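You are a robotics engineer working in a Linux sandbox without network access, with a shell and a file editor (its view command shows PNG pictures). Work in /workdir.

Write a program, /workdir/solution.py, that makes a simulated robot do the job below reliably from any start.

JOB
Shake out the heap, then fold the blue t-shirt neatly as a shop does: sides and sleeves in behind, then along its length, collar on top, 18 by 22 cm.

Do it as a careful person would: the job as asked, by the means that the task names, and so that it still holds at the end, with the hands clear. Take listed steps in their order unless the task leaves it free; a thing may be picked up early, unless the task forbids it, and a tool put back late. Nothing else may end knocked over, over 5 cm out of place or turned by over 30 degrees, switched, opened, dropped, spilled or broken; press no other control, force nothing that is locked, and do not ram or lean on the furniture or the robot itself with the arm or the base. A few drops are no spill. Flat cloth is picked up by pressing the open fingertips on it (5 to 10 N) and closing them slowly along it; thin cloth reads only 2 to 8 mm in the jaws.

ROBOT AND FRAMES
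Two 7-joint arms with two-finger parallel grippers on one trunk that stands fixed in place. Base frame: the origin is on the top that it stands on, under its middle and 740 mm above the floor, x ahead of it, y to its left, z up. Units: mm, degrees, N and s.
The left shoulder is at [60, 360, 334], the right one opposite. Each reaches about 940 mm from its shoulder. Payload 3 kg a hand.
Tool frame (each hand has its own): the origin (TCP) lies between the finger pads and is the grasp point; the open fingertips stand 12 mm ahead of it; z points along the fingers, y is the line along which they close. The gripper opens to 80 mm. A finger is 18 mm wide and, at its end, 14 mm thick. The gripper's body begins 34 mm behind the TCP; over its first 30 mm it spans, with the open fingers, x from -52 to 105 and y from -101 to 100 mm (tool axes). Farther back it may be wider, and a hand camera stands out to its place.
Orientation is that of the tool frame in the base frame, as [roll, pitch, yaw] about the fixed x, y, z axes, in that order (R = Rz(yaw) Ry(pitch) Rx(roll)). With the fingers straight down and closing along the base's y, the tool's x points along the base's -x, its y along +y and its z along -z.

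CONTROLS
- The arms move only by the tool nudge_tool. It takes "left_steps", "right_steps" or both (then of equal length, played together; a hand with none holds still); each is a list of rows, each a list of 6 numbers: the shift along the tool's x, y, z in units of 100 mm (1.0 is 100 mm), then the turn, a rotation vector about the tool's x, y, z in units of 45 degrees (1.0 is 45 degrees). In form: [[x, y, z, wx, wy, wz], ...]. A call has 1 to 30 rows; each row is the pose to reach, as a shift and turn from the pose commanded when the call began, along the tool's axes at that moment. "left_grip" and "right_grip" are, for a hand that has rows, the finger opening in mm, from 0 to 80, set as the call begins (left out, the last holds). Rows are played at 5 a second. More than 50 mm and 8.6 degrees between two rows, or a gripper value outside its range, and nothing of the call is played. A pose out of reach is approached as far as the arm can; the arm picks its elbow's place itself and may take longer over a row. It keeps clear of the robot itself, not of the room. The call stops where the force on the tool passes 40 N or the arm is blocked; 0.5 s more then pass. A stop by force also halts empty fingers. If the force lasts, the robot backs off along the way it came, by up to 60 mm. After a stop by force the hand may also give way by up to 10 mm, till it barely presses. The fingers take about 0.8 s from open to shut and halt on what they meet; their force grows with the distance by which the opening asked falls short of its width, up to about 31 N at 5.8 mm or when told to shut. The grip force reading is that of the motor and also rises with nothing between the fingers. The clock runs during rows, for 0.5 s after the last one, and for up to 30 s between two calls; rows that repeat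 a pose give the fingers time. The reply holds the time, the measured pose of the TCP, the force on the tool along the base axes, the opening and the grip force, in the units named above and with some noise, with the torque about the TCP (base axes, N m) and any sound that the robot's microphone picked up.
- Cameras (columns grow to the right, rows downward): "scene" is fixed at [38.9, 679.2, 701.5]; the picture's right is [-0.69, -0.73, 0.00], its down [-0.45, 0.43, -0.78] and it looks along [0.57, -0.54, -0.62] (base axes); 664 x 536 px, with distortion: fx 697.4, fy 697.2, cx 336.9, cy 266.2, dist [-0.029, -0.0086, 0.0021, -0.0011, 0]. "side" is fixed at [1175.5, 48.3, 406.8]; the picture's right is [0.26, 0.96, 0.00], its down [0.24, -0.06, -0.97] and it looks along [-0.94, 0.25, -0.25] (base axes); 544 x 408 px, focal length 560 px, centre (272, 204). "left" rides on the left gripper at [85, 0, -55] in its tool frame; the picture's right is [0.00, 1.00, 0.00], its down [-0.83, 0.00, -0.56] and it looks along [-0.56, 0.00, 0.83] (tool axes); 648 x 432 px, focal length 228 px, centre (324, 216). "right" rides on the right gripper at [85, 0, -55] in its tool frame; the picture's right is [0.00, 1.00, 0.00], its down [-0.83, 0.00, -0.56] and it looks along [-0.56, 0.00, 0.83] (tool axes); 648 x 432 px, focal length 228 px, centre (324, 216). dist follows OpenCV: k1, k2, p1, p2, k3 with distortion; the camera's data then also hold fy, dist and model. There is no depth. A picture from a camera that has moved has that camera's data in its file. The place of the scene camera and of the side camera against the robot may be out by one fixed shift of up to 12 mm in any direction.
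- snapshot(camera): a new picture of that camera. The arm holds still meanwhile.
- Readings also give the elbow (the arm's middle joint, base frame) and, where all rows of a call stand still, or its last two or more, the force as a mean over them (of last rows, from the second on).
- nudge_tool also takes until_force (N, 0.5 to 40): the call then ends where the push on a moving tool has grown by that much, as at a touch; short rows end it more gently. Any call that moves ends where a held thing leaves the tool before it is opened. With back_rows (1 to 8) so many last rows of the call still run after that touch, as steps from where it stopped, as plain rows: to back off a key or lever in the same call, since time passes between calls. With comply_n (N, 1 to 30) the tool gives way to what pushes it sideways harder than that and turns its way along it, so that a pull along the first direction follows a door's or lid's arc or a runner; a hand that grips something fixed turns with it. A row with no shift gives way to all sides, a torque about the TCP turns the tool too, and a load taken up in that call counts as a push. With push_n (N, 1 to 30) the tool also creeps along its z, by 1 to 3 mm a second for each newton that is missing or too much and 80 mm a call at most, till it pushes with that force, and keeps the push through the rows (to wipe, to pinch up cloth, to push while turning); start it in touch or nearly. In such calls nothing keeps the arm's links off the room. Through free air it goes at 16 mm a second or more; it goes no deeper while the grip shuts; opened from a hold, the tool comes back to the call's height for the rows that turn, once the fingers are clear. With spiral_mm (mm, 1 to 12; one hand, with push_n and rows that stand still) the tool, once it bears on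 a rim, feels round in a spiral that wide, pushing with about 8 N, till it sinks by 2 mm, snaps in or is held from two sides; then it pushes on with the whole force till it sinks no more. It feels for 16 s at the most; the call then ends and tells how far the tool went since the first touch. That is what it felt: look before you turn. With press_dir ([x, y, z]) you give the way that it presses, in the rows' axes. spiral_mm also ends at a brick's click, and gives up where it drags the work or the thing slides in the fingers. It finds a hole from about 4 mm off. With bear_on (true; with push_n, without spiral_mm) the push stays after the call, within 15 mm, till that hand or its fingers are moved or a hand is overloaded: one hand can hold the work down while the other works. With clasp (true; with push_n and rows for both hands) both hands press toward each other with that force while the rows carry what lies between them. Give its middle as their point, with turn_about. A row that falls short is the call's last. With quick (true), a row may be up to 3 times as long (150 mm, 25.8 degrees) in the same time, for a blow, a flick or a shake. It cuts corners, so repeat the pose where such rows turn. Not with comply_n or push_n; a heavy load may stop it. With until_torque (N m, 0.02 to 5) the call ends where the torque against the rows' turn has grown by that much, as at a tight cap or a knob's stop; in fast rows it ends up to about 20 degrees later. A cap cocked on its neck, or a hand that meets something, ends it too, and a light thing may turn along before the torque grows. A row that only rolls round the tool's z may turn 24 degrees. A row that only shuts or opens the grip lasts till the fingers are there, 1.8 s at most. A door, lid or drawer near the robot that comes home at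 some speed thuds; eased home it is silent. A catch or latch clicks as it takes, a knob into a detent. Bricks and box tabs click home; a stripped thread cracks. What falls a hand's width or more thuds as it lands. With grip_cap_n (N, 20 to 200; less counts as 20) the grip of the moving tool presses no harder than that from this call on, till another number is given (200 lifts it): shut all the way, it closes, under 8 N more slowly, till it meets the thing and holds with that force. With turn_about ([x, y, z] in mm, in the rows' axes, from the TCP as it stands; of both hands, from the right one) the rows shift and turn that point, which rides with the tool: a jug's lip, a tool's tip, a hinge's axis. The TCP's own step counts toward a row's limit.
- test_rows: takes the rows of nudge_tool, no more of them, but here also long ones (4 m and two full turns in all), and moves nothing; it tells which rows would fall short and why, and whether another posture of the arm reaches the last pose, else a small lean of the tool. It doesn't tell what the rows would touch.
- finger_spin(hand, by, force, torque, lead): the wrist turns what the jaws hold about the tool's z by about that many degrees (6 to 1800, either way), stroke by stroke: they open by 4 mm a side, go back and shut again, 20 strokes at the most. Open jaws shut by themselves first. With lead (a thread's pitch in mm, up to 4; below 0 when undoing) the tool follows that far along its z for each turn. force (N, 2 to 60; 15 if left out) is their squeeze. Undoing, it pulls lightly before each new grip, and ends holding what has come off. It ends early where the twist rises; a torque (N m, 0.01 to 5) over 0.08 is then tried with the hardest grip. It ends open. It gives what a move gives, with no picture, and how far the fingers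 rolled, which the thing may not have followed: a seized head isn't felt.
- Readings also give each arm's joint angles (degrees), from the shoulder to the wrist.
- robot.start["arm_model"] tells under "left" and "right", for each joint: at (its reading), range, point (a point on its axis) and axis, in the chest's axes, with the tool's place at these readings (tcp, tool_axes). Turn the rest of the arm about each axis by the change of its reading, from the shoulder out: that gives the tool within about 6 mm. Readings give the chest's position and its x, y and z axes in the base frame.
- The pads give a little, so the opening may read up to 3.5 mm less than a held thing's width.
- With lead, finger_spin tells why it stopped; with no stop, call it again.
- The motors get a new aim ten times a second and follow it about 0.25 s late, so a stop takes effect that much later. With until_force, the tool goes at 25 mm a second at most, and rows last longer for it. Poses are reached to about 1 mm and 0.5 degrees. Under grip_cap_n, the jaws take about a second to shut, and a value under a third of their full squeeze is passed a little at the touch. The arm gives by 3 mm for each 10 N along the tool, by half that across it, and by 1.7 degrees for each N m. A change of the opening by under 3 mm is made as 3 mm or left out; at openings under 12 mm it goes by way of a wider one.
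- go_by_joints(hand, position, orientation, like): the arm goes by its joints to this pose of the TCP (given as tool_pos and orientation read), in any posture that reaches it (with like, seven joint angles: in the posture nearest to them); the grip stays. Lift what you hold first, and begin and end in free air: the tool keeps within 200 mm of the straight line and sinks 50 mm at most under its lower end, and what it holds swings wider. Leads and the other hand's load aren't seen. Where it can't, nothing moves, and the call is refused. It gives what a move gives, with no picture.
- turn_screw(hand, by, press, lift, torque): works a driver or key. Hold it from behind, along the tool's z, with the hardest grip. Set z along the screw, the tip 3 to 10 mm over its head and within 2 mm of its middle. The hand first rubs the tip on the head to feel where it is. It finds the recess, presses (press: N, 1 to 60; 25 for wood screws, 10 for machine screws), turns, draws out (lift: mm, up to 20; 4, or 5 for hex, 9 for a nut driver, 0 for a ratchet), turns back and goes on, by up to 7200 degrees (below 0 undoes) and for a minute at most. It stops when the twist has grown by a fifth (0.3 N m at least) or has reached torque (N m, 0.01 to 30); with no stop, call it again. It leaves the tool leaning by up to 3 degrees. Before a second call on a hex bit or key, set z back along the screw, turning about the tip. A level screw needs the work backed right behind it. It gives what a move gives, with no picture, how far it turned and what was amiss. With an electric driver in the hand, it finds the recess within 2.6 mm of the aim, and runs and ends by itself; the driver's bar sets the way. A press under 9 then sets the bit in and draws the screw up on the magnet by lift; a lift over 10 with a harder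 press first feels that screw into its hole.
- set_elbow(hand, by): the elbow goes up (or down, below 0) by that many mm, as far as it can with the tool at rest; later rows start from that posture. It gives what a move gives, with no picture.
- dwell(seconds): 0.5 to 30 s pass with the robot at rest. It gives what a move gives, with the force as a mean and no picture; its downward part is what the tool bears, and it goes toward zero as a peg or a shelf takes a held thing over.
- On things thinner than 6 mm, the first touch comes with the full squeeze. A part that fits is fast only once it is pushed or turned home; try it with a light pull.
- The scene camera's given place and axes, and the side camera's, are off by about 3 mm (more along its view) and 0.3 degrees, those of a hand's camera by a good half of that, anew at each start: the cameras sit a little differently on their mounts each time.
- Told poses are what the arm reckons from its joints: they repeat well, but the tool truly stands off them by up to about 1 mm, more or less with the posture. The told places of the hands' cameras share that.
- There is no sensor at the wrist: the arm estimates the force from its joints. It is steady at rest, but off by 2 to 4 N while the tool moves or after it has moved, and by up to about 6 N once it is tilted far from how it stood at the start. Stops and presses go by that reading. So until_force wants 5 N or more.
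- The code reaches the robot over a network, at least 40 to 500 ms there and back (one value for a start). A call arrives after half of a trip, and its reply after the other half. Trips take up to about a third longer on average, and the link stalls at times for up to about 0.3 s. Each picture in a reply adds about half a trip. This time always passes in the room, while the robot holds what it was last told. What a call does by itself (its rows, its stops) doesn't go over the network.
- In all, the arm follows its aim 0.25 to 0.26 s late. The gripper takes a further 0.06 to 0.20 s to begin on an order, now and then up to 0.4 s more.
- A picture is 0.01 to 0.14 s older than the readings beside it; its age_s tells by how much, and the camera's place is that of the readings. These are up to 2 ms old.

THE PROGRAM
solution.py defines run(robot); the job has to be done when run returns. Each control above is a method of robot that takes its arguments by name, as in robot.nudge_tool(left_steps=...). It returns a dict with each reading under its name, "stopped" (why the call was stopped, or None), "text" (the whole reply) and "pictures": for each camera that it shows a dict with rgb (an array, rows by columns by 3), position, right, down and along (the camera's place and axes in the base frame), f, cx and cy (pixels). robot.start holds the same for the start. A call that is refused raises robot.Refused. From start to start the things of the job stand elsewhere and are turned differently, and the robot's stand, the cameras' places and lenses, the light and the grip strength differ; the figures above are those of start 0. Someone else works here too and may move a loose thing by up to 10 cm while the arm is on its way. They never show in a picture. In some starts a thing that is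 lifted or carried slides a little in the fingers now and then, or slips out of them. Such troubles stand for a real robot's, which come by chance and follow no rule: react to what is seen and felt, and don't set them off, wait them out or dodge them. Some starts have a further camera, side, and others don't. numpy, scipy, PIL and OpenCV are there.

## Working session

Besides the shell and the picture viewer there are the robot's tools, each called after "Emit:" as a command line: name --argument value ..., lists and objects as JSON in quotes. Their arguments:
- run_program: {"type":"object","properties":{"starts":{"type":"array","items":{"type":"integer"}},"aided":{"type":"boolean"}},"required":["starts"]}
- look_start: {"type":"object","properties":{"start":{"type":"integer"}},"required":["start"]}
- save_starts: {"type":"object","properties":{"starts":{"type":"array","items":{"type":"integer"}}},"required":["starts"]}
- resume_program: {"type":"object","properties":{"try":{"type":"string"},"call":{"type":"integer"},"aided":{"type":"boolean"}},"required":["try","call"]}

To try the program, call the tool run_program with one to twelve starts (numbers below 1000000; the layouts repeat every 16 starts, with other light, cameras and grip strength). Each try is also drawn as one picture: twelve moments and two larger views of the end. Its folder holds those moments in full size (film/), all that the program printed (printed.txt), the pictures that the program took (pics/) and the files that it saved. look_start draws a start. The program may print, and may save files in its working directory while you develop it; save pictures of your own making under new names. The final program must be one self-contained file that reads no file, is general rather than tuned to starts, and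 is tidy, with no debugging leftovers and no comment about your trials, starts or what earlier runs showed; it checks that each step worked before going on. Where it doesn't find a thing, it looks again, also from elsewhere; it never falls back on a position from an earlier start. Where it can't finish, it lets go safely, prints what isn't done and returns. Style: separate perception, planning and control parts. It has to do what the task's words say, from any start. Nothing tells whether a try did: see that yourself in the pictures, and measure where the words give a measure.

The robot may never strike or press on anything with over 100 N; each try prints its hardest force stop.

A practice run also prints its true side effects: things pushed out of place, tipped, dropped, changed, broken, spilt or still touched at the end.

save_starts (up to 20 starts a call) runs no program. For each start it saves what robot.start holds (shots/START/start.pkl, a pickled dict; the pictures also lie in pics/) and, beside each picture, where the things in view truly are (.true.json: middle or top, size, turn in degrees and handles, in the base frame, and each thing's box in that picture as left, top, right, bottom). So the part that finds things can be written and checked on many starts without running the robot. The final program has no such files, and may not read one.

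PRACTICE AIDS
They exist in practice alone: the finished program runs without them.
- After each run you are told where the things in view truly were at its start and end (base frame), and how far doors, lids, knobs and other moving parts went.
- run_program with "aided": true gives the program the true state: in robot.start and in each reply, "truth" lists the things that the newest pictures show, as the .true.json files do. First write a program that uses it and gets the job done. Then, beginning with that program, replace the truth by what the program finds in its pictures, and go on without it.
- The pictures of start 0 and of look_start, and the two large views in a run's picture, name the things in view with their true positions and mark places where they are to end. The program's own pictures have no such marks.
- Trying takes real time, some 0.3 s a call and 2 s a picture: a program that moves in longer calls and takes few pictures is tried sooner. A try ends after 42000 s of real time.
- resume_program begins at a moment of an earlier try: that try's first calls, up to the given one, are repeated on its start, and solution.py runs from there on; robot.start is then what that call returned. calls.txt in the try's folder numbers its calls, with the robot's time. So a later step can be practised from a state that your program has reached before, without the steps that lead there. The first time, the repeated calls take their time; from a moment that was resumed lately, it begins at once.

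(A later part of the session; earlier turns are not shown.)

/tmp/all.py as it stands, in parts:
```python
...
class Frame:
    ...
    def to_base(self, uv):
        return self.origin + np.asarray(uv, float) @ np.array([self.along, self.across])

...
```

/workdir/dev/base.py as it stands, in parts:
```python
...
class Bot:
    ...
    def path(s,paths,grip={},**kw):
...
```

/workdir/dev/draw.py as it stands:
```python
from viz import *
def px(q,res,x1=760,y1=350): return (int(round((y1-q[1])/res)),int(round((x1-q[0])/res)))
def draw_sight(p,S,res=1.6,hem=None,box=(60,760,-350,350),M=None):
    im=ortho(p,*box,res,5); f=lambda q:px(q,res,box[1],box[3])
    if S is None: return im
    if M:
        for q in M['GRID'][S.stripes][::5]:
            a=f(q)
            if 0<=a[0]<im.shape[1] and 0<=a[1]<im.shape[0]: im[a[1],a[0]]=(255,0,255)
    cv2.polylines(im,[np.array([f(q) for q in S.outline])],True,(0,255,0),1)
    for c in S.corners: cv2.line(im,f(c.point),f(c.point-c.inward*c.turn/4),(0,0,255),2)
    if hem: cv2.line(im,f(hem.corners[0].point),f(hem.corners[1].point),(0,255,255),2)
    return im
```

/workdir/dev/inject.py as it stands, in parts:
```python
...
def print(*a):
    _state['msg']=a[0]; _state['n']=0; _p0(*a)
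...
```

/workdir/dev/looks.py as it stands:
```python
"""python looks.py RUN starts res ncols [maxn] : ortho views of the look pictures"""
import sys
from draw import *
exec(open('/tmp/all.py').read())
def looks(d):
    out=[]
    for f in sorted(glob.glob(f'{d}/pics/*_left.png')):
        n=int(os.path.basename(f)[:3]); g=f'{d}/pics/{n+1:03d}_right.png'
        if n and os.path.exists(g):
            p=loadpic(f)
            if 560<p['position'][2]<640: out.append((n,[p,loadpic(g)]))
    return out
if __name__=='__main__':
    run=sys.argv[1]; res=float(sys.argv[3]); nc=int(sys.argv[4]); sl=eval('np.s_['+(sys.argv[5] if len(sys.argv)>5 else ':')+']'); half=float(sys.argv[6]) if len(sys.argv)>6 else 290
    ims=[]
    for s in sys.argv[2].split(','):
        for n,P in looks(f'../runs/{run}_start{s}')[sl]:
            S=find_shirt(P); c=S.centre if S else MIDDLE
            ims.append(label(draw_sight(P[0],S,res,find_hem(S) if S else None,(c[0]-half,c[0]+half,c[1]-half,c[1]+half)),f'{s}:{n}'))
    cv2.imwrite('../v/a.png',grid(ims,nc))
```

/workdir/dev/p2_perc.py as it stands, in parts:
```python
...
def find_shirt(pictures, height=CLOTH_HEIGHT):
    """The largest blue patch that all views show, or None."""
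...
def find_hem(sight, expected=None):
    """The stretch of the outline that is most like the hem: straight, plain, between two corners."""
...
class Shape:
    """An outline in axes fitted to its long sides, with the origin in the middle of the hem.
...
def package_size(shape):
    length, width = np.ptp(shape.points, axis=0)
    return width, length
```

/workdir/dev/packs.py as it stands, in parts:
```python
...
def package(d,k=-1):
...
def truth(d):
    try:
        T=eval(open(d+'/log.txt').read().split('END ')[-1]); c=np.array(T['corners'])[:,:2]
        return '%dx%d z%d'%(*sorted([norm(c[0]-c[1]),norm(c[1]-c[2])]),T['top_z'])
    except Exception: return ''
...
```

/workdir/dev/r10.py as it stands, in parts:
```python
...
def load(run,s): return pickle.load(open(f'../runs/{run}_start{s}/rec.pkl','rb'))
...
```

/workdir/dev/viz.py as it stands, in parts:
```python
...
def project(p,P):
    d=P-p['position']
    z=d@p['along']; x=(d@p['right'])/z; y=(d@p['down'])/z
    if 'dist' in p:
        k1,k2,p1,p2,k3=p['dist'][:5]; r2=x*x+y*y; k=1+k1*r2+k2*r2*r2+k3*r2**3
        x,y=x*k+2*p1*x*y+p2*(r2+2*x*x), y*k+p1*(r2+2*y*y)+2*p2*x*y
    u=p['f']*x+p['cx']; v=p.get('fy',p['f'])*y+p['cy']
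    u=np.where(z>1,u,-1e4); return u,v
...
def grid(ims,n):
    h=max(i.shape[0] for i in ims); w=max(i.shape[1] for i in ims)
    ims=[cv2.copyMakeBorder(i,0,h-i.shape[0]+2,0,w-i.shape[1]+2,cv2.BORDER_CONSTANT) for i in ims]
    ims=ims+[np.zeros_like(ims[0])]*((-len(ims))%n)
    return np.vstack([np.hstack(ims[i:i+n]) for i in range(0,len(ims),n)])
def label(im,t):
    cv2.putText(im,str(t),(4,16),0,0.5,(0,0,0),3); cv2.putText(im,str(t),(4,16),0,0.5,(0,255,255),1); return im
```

```bash
cd /workdir/dev; cat > /tmp/pk.py <<'E'
import sys; sys.path.insert(0,'/workdir/dev')
from packs import *
ims=[]; res=0.8
for a in sys.argv[2:]:
    s,k=(a.split(':')+['-1'])[:2]
    d=f'../runs/{sys.argv[1]}_start{s}'; P,sh=package(d,int(k))
    U,V=np.meshgrid(np.arange(-35,265,res),np.arange(-150,150,res),indexing='ij')
    q=sh.frame.to_base(np.stack([U,V],-1)); u,v=project(P[0],np.dstack([q,np.full(U.shape,22.)]))
    im=cv2.remap(P[0]['rgb'],u.astype('f4'),v.astype('f4'),cv2.INTER_CUBIC)[:,:,::-1].copy()
    ims.append(label(im,a+' %dx%d '%package_size(sh)+(truth(d) if k=='-1' else '')))
cv2.imwrite('../v/a.png',grid(ims,4))
E
cp /tmp/pk.py pk.py; python - <<'E'
import sys; sys.path.insert(0,'/workdir/dev')
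from looks import *
for s in (115,121,118,120):
    print(s,[(i,round(find_shirt(P).area/1000)) for i,(n,P) in enumerate(looks(f'../runs/015_start{s}'))])
E
head -60 ../runs/015_start124/log.txt | cut -c1-210 | sed 's/ w[0-9]* / /' | grep -v tests | sed -n 3,36p
```

```text
115 [(0, 29), (1, 95), (2, 136), (3, 108), (4, 77), (5, 40), (6, 40), (7, 39), (8, 69), (9, 114), (10, 71), (11, 65), (12, 67), (13, 67), (14, 99), (15, 122), (16, 128)]
121 [(0, 29), (1, 93), (2, 134), (3, 107), (4, 69), (5, 36), (6, 36), (7, 36), (8, 77), (9, 86), (10, 114), (11, 119), (12, 93), (13, 141), (14, 112), (15, 76), (16, 40), (17, 40)]
118 [(0, 28), (1, 95), (2, 80), (3, 80), (4, 86), (5, 65), (6, 96), (7, 95), (8, 130), (9, 104), (10, 76), (11, 39), (12, 39), (13, 39), (14, 29), (15, 29), (16, 66), (17, 112), (18, 115), (19, 88), (20, 94), (21, 117), (22, 128)]
120 [(0, 29), (1, 100), (2, 92), (3, 130), (4, 103), (5, 68), (6, 35), (7, 35), (8, 35), (9, 35), (10, 34), (11, 52), (12, 52), (13, 98), (14, 75), (15, 66), (16, 66), (17, 75), (18, 116), (19, 118)]
## Shaking the shirt out by two corners
11 t23.8 l=19 r=19 lgrip=40 rgrip=40 L[385,-37,151,-142,12,0] F[0,0,-2] g40.1 R[311,-240,150,73,-24,0] F[-1,2,0] g40.1   | [[393,-191,1],[341,-141,1],[384,-32,1],[315,-224,1]] [304,-54,5] 0.2 111.0
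14 t25.7 l=5 r=5 lgrip=40 rgrip=40 L[384,-35,26,-142,12,0] F[2,0,1] g40.1 R[311,-238,28,73,-24,0] F[0,4,2] g40.1   | [[393,-192,1],[341,-140,1],[384,-33,1],[315,-224,1]] [304,-54,5] 0.2 92.0
15 t27.0 l=4 r=4 push_n=8.0 L[383,-37,18,-142,12,0] F[0,0,0] g40.1 R[310,-240,23,73,-24,0] F[0,2,1] g40.1   | [[393,-192,1],[341,-140,1],[385,-34,1],[315,-224,1]] [304,-54,5] 0.2 90.0
16 t29.8 l=1 r=1 push_n=8.0 lgrip=0 rgrip=0 L[383,-38,15,-142,12,0] F[0,0,9] g3.8 R[309,-243,17,73,-24,0] F[-1,2,5] g0.0   | [[393,-191,1],[342,-139,1],[387,-36,5],[316,-226,1]] [304,-54,5] 0.2 88.0
17 t30.8 l=2 r=2 lgrip=0 rgrip=0 L[382,-37,16,-142,12,0] F[2,-1,3] g3.8 R[309,-243,20,73,-24,0] F[-1,3,0] g0.0   | [[393,-191,1],[342,-139,1],[386,-34,6],[315,-226,1]] [304,-54,5] 0.2 89.0
18 t31.7 r=3 rgrip=40 L[382,-37,16,-142,12,0] F[2,-1,2] g3.8 R[313,-233,47,72,-24,0] F[1,4,2] g40.1   | [[393,-191,2],[342,-139,1],[386,-34,6],[315,-226,1]] [304,-54,5] 0.2 93.0
19 t32.5 r=1 rgrip=40 L[382,-37,16,-142,12,0] F[2,-2,2] g3.8 R[312,-234,47,72,-24,0] F[0,4,2] g40.1   | [[393,-191,2],[342,-139,1],[386,-34,6],[315,-226,1]] [304,-54,5] 0.2 93.0
20 t33.9 r=4 push_n=8.0 L[382,-37,16,-142,12,0] F[2,-2,2] g3.8 R[312,-235,44,72,-24,0] F[-1,4,2] g40.1   | [[393,-191,2],[342,-139,1],[386,-34,6],[315,-226,1]] [304,-54,5] 0.2 92.0
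21 t35.0 r=1 push_n=8.0 rgrip=0 L[382,-37,16,-142,12,0] F[2,-2,2] g3.8 R[312,-235,44,72,-24,0] F[-1,4,2] g0.0   | [[393,-191,2],[342,-139,1],[386,-34,6],[315,-226,1]] [304,-54,5] 0.2 92.0
22 t36.0 r=2 rgrip=0 L[382,-37,16,-142,12,0] F[2,-2,2] g3.8 R[312,-235,47,72,-24,0] F[1,4,1] g0.0   | [[393,-191,2],[342,-139,1],[386,-34,6],[315,-226,1]] [304,-54,5] 0.2 93.0
23 t37.3 r=3 rgrip=40 L[382,-37,16,-142,12,0] F[2,-2,2] g3.8 R[312,-232,49,72,-24,0] F[-1,3,1] g40.1   | [[393,-191,2],[342,-139,1],[386,-34,6],[315,-226,1]] [304,-54,5] 0.2 93.0
24 t38.1 r=1 rgrip=40 L[382,-37,16,-142,12,0] F[2,-2,2] g3.8 R[312,-232,49,72,-24,0] F[-1,3,1] g40.1   | [[393,-191,2],[342,-139,1],[386,-34,6],[315,-226,1]] [304,-54,5] 0.2 93.0
25 t39.4 r=4 push_n=8.0 L[382,-37,16,-142,12,0] F[2,-2,2] g3.8 R[311,-235,45,72,-24,0] F[-1,4,1] g40.1   | [[393,-191,2],[342,-139,1],[386,-34,6],[315,-226,1]] [304,-54,5] 0.2 93.0
26 t40.6 r=1 push_n=8.0 rgrip=0 L[382,-37,16,-142,12,0] F[2,-2,2] g3.8 R[312,-236,44,73,-24,0] F[0,2,2] g0.0   | [[393,-191,2],[342,-139,1],[386,-34,6],[315,-226,1]] [304,-54,5] 0.2 93.0
27 t41.6 r=2 rgrip=0 L[382,-37,16,-142,12,0] F[2,-2,2] g3.8 R[312,-236,48,73,-24,0] F[0,2,0] g0.0   | [[393,-191,2],[342,-139,1],[386,-34,6],[315,-226,1]] [304,-54,5] 0.2 93.0
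28 t42.8 r=3 rgrip=40 L[382,-37,16,-142,12,0] F[2,-2,2] g3.8 R[312,-233,49,73,-24,0] F[0,3,1] g40.1   | [[393,-191,2],[342,-139,1],[386,-34,6],[315,-226,1]] [304,-54,5] 0.2 93.0
29 t43.6 r=1 rgrip=40 L[382,-37,16,-142,12,0] F[2,-2,2] g3.8 R[312,-233,49,73,-24,0] F[0,3,1] g40.1   | [[393,-191,2],[342,-139,1],[386,-34,6],[315,-226,1]] [304,-54,5] 0.2 93.0
30 t45.0 r=4 push_n=8.0 L[382,-37,16,-142,12,0] F[2,-2,2] g3.8 R[311,-235,44,73,-24,0] F[0,2,2] g40.1   | [[393,-191,2],[342,-139,1],[386,-34,6],[315,-226,1]] [304,-54,5] 0.2 92.0
31 t46.1 r=1 push_n=8.0 rgrip=0 L[382,-37,16,-142,12,0] F[2,-2,2] g3.8 R[311,-235,44,73,-24,0] F[0,2,2] g0.0   | [[393,-191,2],[342,-139,1],[386,-34,6],[315,-226,1]] [304,-54,5] 0.2 92.0
32 t47.1 r=2 rgrip=0 L[382,-37,16,-142,12,0] F[2,-2,2] g3.8 R[312,-235,48,73,-24,0] F[1,3,1] g0.0   | [[393,-191,2],[342,-139,1],[386,-34,6],[315,-226,1]] [304,-54,5] 0.2 93.0
## Setback: the fingers caught no cloth
33 t48.3 l=1 r=1 lgrip=32 rgrip=32 L[382,-37,16,-142,12,0] F[2,0,0] g31.7 R[312,-235,48,73,-24,0] F[1,3,1] g31.9   | [[393,-191,2],[342,-139,1],[389,-39,8],[315,-226,1]] [304,-54,5] 0.2 93.0
35 t49.7 l=4 r=4 L[381,-37,149,-142,12,0] F[1,1,1] g31.7 R[311,-236,150,73,-24,0] F[0,3,0] g31.9   | [[393,-191,2],[342,-139,1],[388,-35,9],[315,-226,1]] [304,-54,5] 0.2 93.0
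37 t54.1 l=19 r=19 L[390,16,520,0,-18,0] F[2,1,-1] g31.7 R[388,-285,521,0,-18,0] F[0,2,1] g31.9   | [[393,-191,2],[342,-139,1],[388,-35,9],[315,-226,1]] [304,-54,5] 0.2 93.0
## Shaking the shirt out by two corners
42 t60.6 l=18 r=18 lgrip=40 rgrip=40 L[383,-36,150,-136,12,0] F[1,0,-1] g39.7 R[311,-241,149,72,-24,0] F[-1,2,3] g40.1   | [[393,-191,2],[342,-139,1],[388,-35,9],[315,-226,1]] [304,-54,5] 0.2 93.0
45 t62.5 l=5 r=5 lgrip=40 rgrip=40 L[382,-36,28,-135,12,0] F[0,-1,0] g39.7 R[311,-242,27,72,-24,0] F[1,2,3] g40.1   | [[393,-191,2],[342,-139,1],[388,-35,9],[315,-226,1]] [304,-54,5] 0.2 91.0
46 t63.9 l=4 r=4 push_n=8.0 L[380,-37,15,-135,12,0] F[1,2,1] g39.7 R[309,-244,24,72,-24,0] F[1,4,1] g40.1   | [[393,-192,1],[342,-139,1],[388,-34,8],[315,-226,1]] [304,-54,5] 0.2 90.0
47 t67.3 l=1 r=1 push_n=8.0 lgrip=0 rgrip=0 L[380,-39,14,-135,12,0] F[0,2,9] g5.3 R[309,-246,17,72,-24,0] F[2,5,9] g0.0   | [[393,-191,1],[342,-139,1],[387,-33,13],[315,-226,1]] [304,-54,5] 0.2 87.0
48 t68.2 l=2 r=2 lgrip=0 rgrip=0 L[379,-38,14,-135,12,0] F[0,1,0] g5.3 R[308,-247,19,72,-24,0] F[1,3,1] g0.0   | [[393,-191,2],[342,-139,1],[386,-32,14],[315,-227,1]] [304,-54,5] 0.2 88.0
49 t69.4 r=3 rgrip=40 L[379,-38,14,-135,12,0] F[0,0,-1] g5.3 R[314,-235,27,72,-24,0] F[2,4,0] g40.1   | [[393,-191,2],[342,-139,1],[386,-32,14],[315,-227,1]] [304,-53,5] 0.2 88.0
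50 t70.8 r=4 push_n=8.0 L[379,-38,14,-135,12,0] F[0,0,-1] g5.3 R[312,-236,23,72,-24,0] F[1,2,2] g40.1   | [[393,-191,1],[342,-139,1],[386,-33,14],[315,-227,1]] [304,-53,5] 0.2 87.0
51 t76.3 r=1 push_n=8.0 rgrip=0 L[379,-38,14,-135,12,0] F[0,0,-1] g5.3 R[312,-239,17,72,-24,0] F[0,5,7] g0.2   | [[393,-191,1],[342,-139,1],[386,-33,14],[315,-227,1]] [304,-53,5] 0.2 85.0
```

```bash
cd /workdir/dev; python pk.py 015 113 116 126 125 114 119 123 121 115:6 121:6 118:12 120:7; cp ../v/a.png ../v/b.png; python looks.py 015 124 1.5 5 : 300; python - <<'E'
import pickle,re
R=pickle.load(open('../runs/015_start124/rec.pkl','rb'))
for i in (18,19,20):
    t=R[i-1][2]['text']; print(re.findall(r'[^\n]*(?:short|blocked)[^\n]*',t))
E
```

```text
['right hand out of reach, approached as far as the arm can: row 2 (row 2: the arm would meet the other arm; short by 6.0 mm and 0.0 degrees)']
['right hand out of reach, approached as far as the arm can: row 1 (row 1: the arm would meet the other arm; short by 20.0 mm and 0.0 degrees)']
[]Traceback (most recent call last):
  File "/workdir/dev/looks.py", line 19, in <module>
    ims.append(label(draw_sight(P[0],S,res,find_hem(S) if S else None,(c[0]-half,c[0]+half,c[1]-half,c[1]+half)),f'{s}:{n}'))
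                     ~~~~~~~~~~^^^^^^^^^^^^^^^^^^^^^^^^^^^^^^^^^^^^^^^^^^^^^^^^^^^^^^^^^^^^^^^^^^^^^^^^^^^^^^^^^
  File "/workdir/dev/draw.py", line 12, in draw_sight
    if hem: cv2.line(im,f(hem.corners[0].point),f(hem.corners[1].point),(0,255,255),2)
                          ^^^^^^^^^^^^^^^^^^^^
AttributeError: 'numpy.ndarray' object has no attribute 'point'
```

View /workdir/v/b.png

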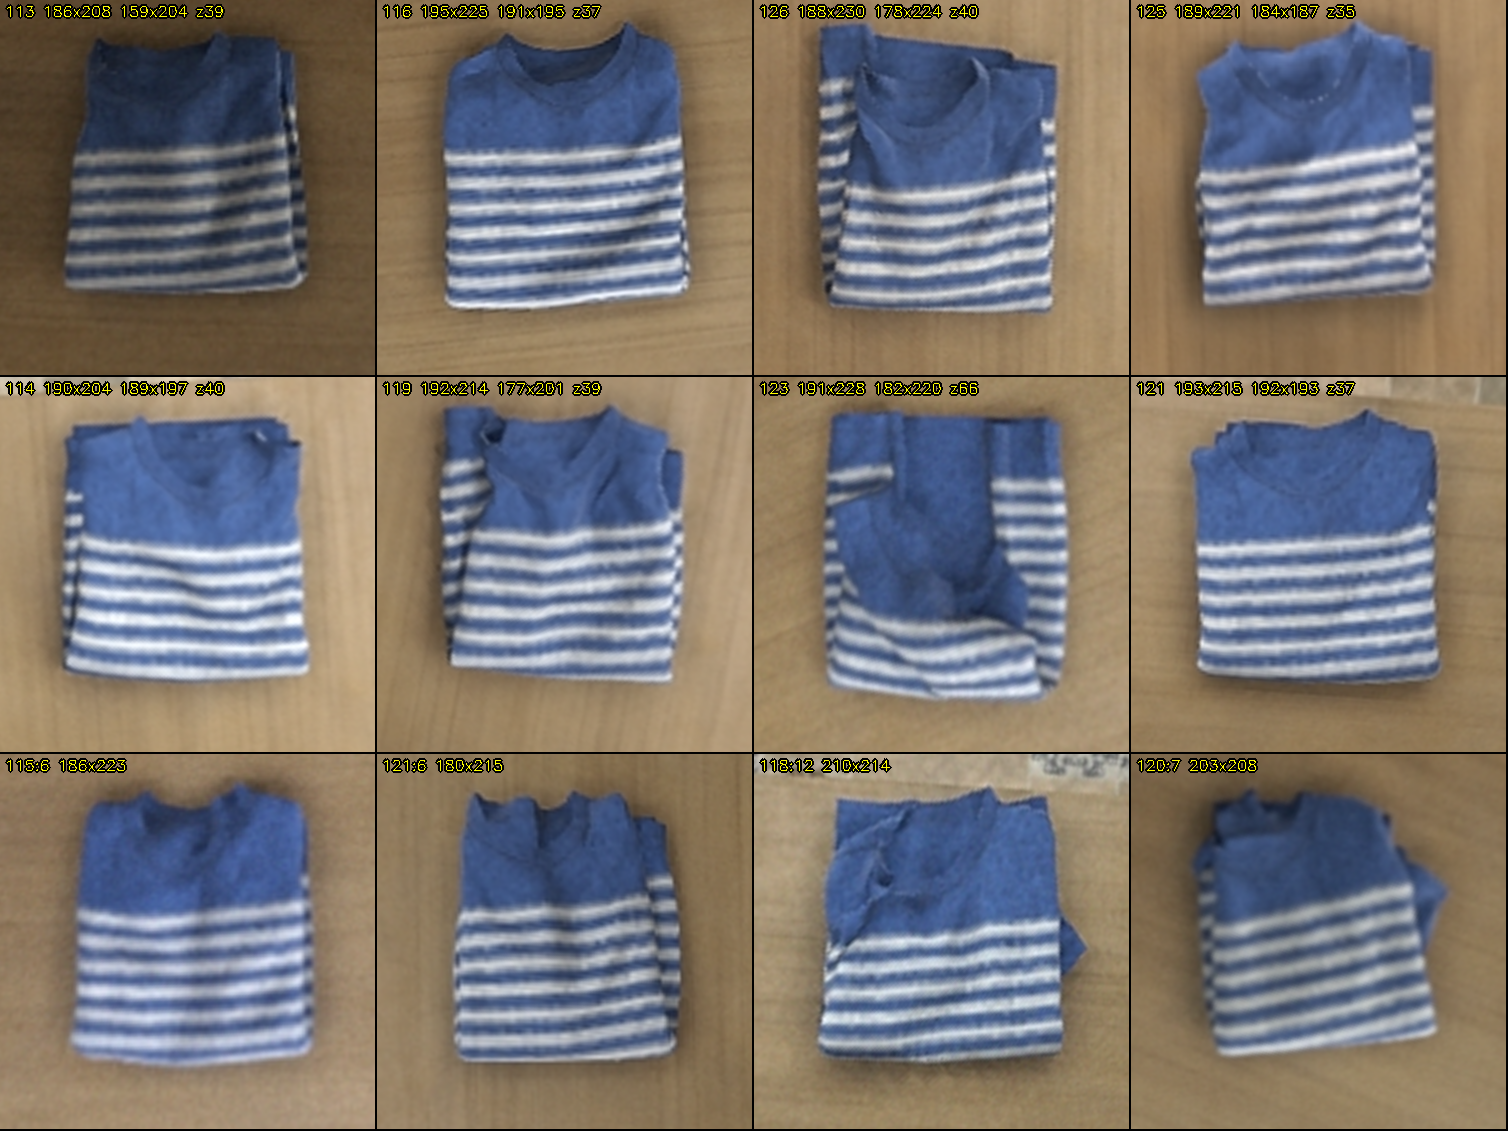

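View /workdir/v/a.png

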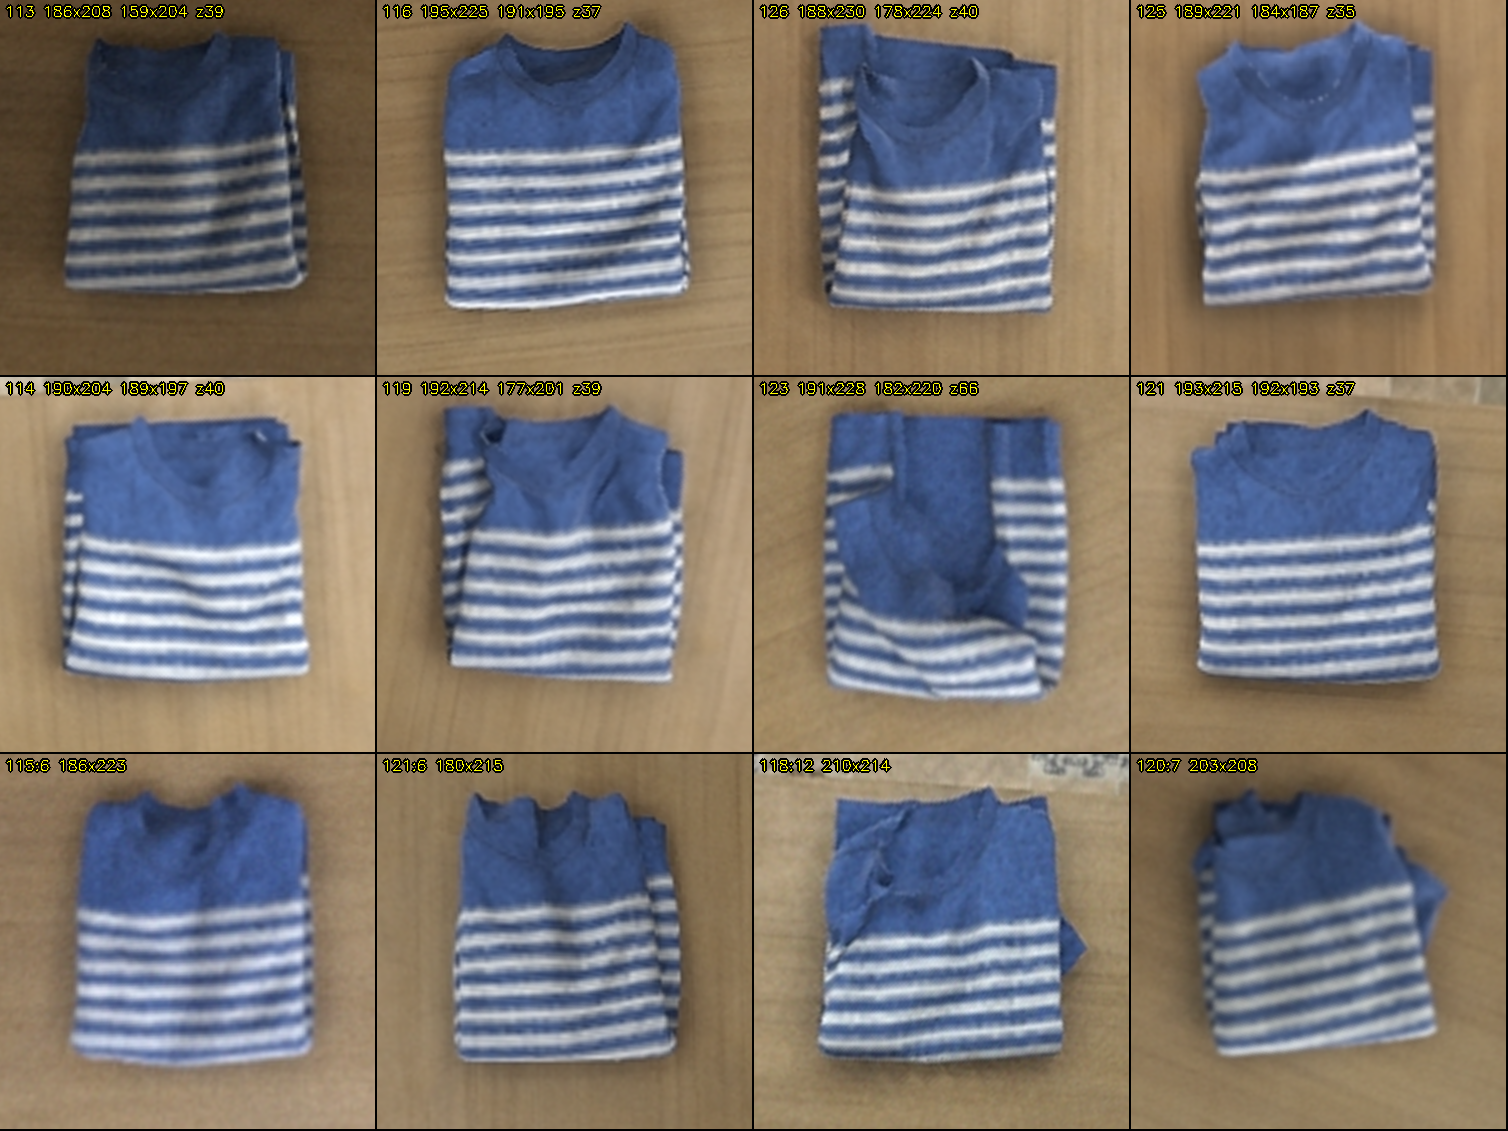

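```bash
cd /workdir/dev; sed -i 's/hem.corners\[0\].point/hem.corners[0]/; s/hem.corners\[1\].point/hem.corners[1]/' draw.py; python - <<'E'
import sys; sys.path.insert(0,'/workdir/dev')
from looks import *
ims=[]
for s,sl in ((115,np.s_[8:]),(121,np.s_[8:14]),(118,np.s_[14:]),(120,np.s_[9:]),):
    L=looks(f'../runs/015_start{s}')
    for i,(n,P) in list(enumerate(L))[sl]:
        S=find_shirt(P); c=S.centre; half=290
        ims.append(label(draw_sight(P[0],S,2.3,find_hem(S),(c[0]-half,c[0]+half,c[1]-half,c[1]+half)),f'{s}:{i}'))
cv2.imwrite('../v/a.png',grid(ims,7))
E
```

```text
(no output)
```

View /workdir/v/a.png

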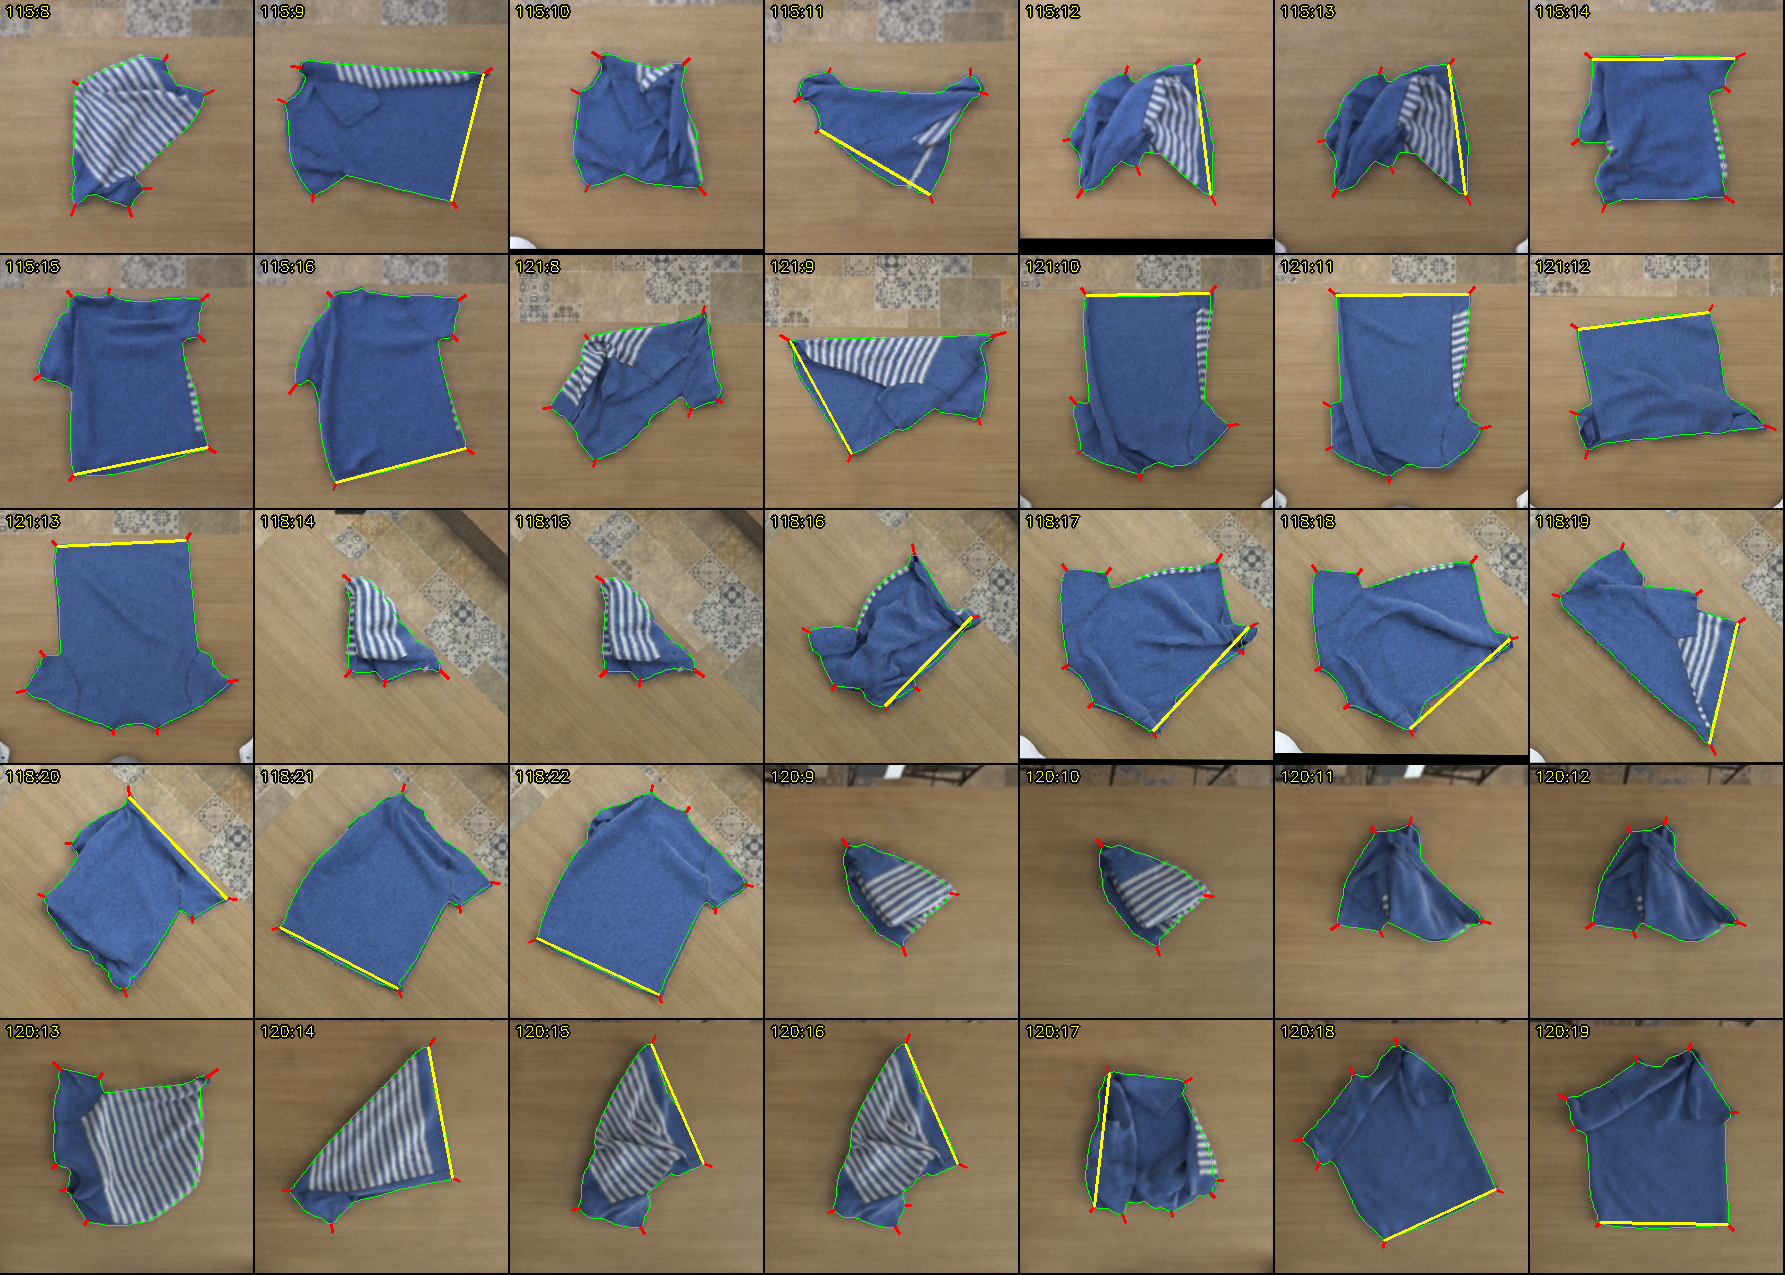

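```bash
cd /workdir/dev; python - <<'E'
import sys,re; sys.path.insert(0,'/workdir/dev')
from looks import *
ims=[]; res=1.7; W=260
def tile(P,name):
    S=find_shirt(P,5); d=S.outline-S.centre; ax=np.linalg.svd(d,full_matrices=False)[2][0]
    return S,ax
for s,ks in ((118,(8,9,10)),(120,(3,4,5)),(126,(2,3,4)),(116,(2,3,4))):
    L=looks(f'../runs/015_start{s}'); S=find_shirt(L[ks[0]][1]); h=find_hem(S); fr=Shape(S,h.frame.along).frame
    for k in ks:
        P=L[k][1]
        U,V=np.meshgrid(np.arange(470,-25,-res),np.arange(W,-W,-res),indexing='ij')
        q=fr.to_base(np.stack([U,V],-1)); u,v=project(P[0],np.dstack([q,np.full(U.shape,5.)]))
        im=cv2.remap(P[0]['rgb'],u.astype('f4'),v.astype('f4'),cv2.INTER_LINEAR)[:,:,::-1].copy()
        for vv in (-90,90): cv2.line(im,(int((W-vv)/res),0),(int((W-vv)/res),im.shape[0]),(0,0,255),1)
        ims.append(label(im,f'{s}:{k}'))
cv2.imwrite('../v/a.png',grid(ims,6))
E
python lastfold.py 015_start118 015_start120 015_start126 015_start119 015_start116 015_start125 015_start113 015_start114 015_start115 015_start121 2>&1 | awk '/^==/{print; n=0; f=1; next} /Smoothing/{f=0} f{print}' | cut -c1-170 | grep -E "==|l=1 push|l=2[0-9] |l=1[0-9] |l=[67] lg"
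```

```text
== 015_start118 hem [554.5 -81.5] heading 138
   207 l=1 push_n=8.0 lg  (391,-71,20) y-90 t-24 r-1 g1.9 (393,73,18) y-90 t12 r0 g3.4    | tips (335,73,25) (349,7,6) neck (413,-1,5)
   209 l=21  (50,-85,40) y-90 t-24 r0 g1.6 (50,72,41) y-90 t12 r0 g3.4    | tips (119,100,9) (149,-28,5) neck (69,-8,34)
   211 l=7 lg  (-29,-86,42) y-90 t-24 r0 g31.6 (-29,73,42) y-90 t12 r0 g32.5    | tips (119,100,8) (149,-28,5) neck (40,-5,31)
== 015_start120 hem [617.5  98. ] heading -156
   137 l=1 push_n=8.0 lg  (384,-18,17) y95 t12 r0 g3.3 (372,92,17) y-84 t12 r0 g2.7    | tips (333,130,11) (307,15,22) neck (393,-2,7)
   139 l=21  (46,-54,41) y95 t12 r0 g3.3 (32,67,43) y-84 t12 r0 g2.7    | tips (59,112,12) (166,-3,21) neck (50,-34,32)
   141 l=7 lg  (-10,-60,42) y95 t12 r0 g32.4 (-13,64,42) y-84 t12 r0 g31.8    | tips (60,112,11) (167,-4,20) neck (17,-38,28)
== 015_start126 hem [539.5 251. ] heading -137
   107 l=1 push_n=8.0 lg  (408,-34,17) y106 t12 r0 g2.9 (405,92,17) y-88 t0 r0 g2.0    | tips (311,31,7) (330,-3,22) neck (426,3,2)
   109 l=21  (58,-47,42) y106 t12 r0 g2.9 (54,90,41) y-88 t0 r-18 g2.0    | tips (123,35,29) (160,1,15) neck (57,-3,35)
   111 l=7 lg  (-22,-48,42) y106 t12 r0 g32.0 (-26,87,42) y-88 t0 r-18 g31.9    | tips (125,33,29) (161,1,14) neck (30,-1,6)
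== 015_start119 hem [530.  251.5] heading -131
   134 l=1 push_n=8.0 lg  (408,-30,20) y92 t12 r0 g3.1 (400,87,20) y78 t-24 r0 g2.6    | tips (311,32,7) (346,-8,21) neck (428,4,2)
   136 l=21  (56,-51,42) y93 t12 r-18 g3.0 (47,78,41) y93 t-36 r0 g2.5    | tips (111,21,17) (158,-26,9) neck (69,-10,36)
   138 l=7 lg  (-24,-56,41) y93 t12 r-18 g32.0 (-32,75,42) y93 t-20 r18 g31.5    | tips (112,22,17) (158,-26,9) neck (13,-13,12)
== 015_start116 hem [184.  -25.5] heading 0
   101 l=1 push_n=8.0 lg  (385,70,16) y-80 t0 r0 g6.3 (373,-80,17) y85 t12 r0 g3.5    | tips (311,48,10) (314,-53,22) neck (400,0,9)
   103 l=22  (49,96,69) y-88 t0 r-10 g4.5 (36,-70,70) y93 t-8 r7 g3.5 STOP stopped in row 22 (left hand): the  | tips (70,73,10) (85,-52,11) neck (52,15,56)
   109 l=6 lg  (7,99,49) y-93 t0 r-16 g31.5 (7,-66,56) y97 t-10 r4 g32.5    | tips (70,72,10) (85,-51,11) neck (12,23,45)
   110 l=6 lg  (5,98,49) y-93 t0 r-16 g31.5 (6,-66,55) y97 t-10 r4 g32.5    | tips (70,72,10) (85,-51,11) neck (10,23,45)
   111 l=6 lg  (4,99,49) y-93 t0 r-16 g31.5 (5,-66,55) y96 t-10 r4 g32.5    | tips (70,72,10) (84,-51,11) neck (8,23,45)
   112 l=6 lg  (4,99,49) y-93 t0 r-16 g31.5 (5,-66,55) y96 t-10 r4 g32.5    | tips (70,72,10) (84,-51,11) neck (8,23,45)
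   113 l=6 lg  (4,99,49) y-93 t0 r-16 g31.5 (4,-66,55) y96 t-10 r4 g32.5 STOP stopped in row 2 (left hand): the a | tips (70,72,10) (85,-51,11) neck (2,24,43)
== 015_start125 hem [359.5 215. ] heading -90
   103 l=1 push_n=8.0 lg  (398,66,19) y89 t-24 r0 g4.4 (394,-79,19) y89 t0 r0 g1.7    | tips (325,49,23) (296,-13,22) neck (417,3,3)
   105 l=21  (43,73,41) y89 t-36 r0 g4.2 (42,-85,43) y90 t0 r0 g1.7    | tips (95,64,16) (115,-9,8) neck (51,0,32)
   107 l=7 lg  (-35,75,42) y90 t-36 r0 g32.1 (-36,-83,42) y90 t0 r0 g31.7    | tips (96,64,16) (115,-9,8) neck (0,-6,21)
== 015_start113 hem [178.  -9.] heading 0
   103 l=1 push_n=8.0 lg  (392,82,17) y-87 t0 r0 g3.5 (398,-53,18) y91 t12 r0 g3.7    | tips (304,35,12) (330,3,29) neck (413,2,7)
   105 l=21  (41,66,41) y-87 t12 r-18 g3.5 (45,-80,42) y92 t-12 r0 g3.5    | tips (84,4,11) (151,-25,7) neck (52,-24,34)
   107 l=7 lg  (-38,64,42) y-87 t12 r-18 g32.4 (-33,-83,42) y91 t-12 r0 g31.5    | tips (84,4,11) (152,-25,7) neck (7,-31,15)
== 015_start114 hem [511.5 287. ] heading -134
   123 l=1 push_n=8.0 lg  (397,-87,17) y102 t0 r-1 g2.0 (403,69,20) y87 t-24 r0 g2.0    | tips (323,42,23) (300,-23,25) neck (423,2,2)
   125 l=21  (47,-78,43) y87 t12 r0 g1.9 (54,88,43) y87 t-20 r18 g2.0    | tips (125,58,13) (98,-1,9) neck (64,19,35)
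   127 l=7 lg  (-31,-75,42) y87 t12 r0 g32.0 (-24,93,41) y87 t-20 r18 g32.0    | tips (126,58,13) (98,-1,9) neck (13,24,16)
== 015_start115 hem [198.   10.5] heading -1
   94 l=1 push_n=8.0 lg  (395,70,19) y-90 t0 r0 g2.2 (394,-79,17) y88 t12 r0 g4.2    | tips (349,52,10) (347,-74,21) neck (415,-3,10)
   96 l=21  (46,71,44) y-90 t0 r-18 g2.2 (44,-91,41) y89 t0 r18 g4.0    | tips (82,69,9) (86,-85,10) neck (56,-8,33)
   98 l=7 lg  (-32,73,42) y-90 t0 r-18 g32.2 (-34,-89,43) y89 t0 r18 g32.2    | tips (81,69,11) (86,-85,11) neck (-4,-4,5)
== 015_start121 hem [ 334. -186.] heading 88
   111 l=1 push_n=8.0 lg  (400,-51,18) y-88 t-24 r0 g3.3 (400,70,17) y-88 t12 r0 g3.3    | tips (305,53,19) (337,-21,16) neck (414,3,3)
   113 l=21  (47,-68,42) y-88 t-24 r0 g3.3 (44,67,42) y-88 t12 r-18 g3.3    | tips (96,58,10) (146,-38,18) neck (53,-6,27)
   115 l=7 lg  (-32,-71,42) y-88 t-24 r0 g32.4 (-35,66,42) y-88 t0 r-18 g32.4    | tips (94,56,11) (147,-38,16) neck (-5,-26,25)
```

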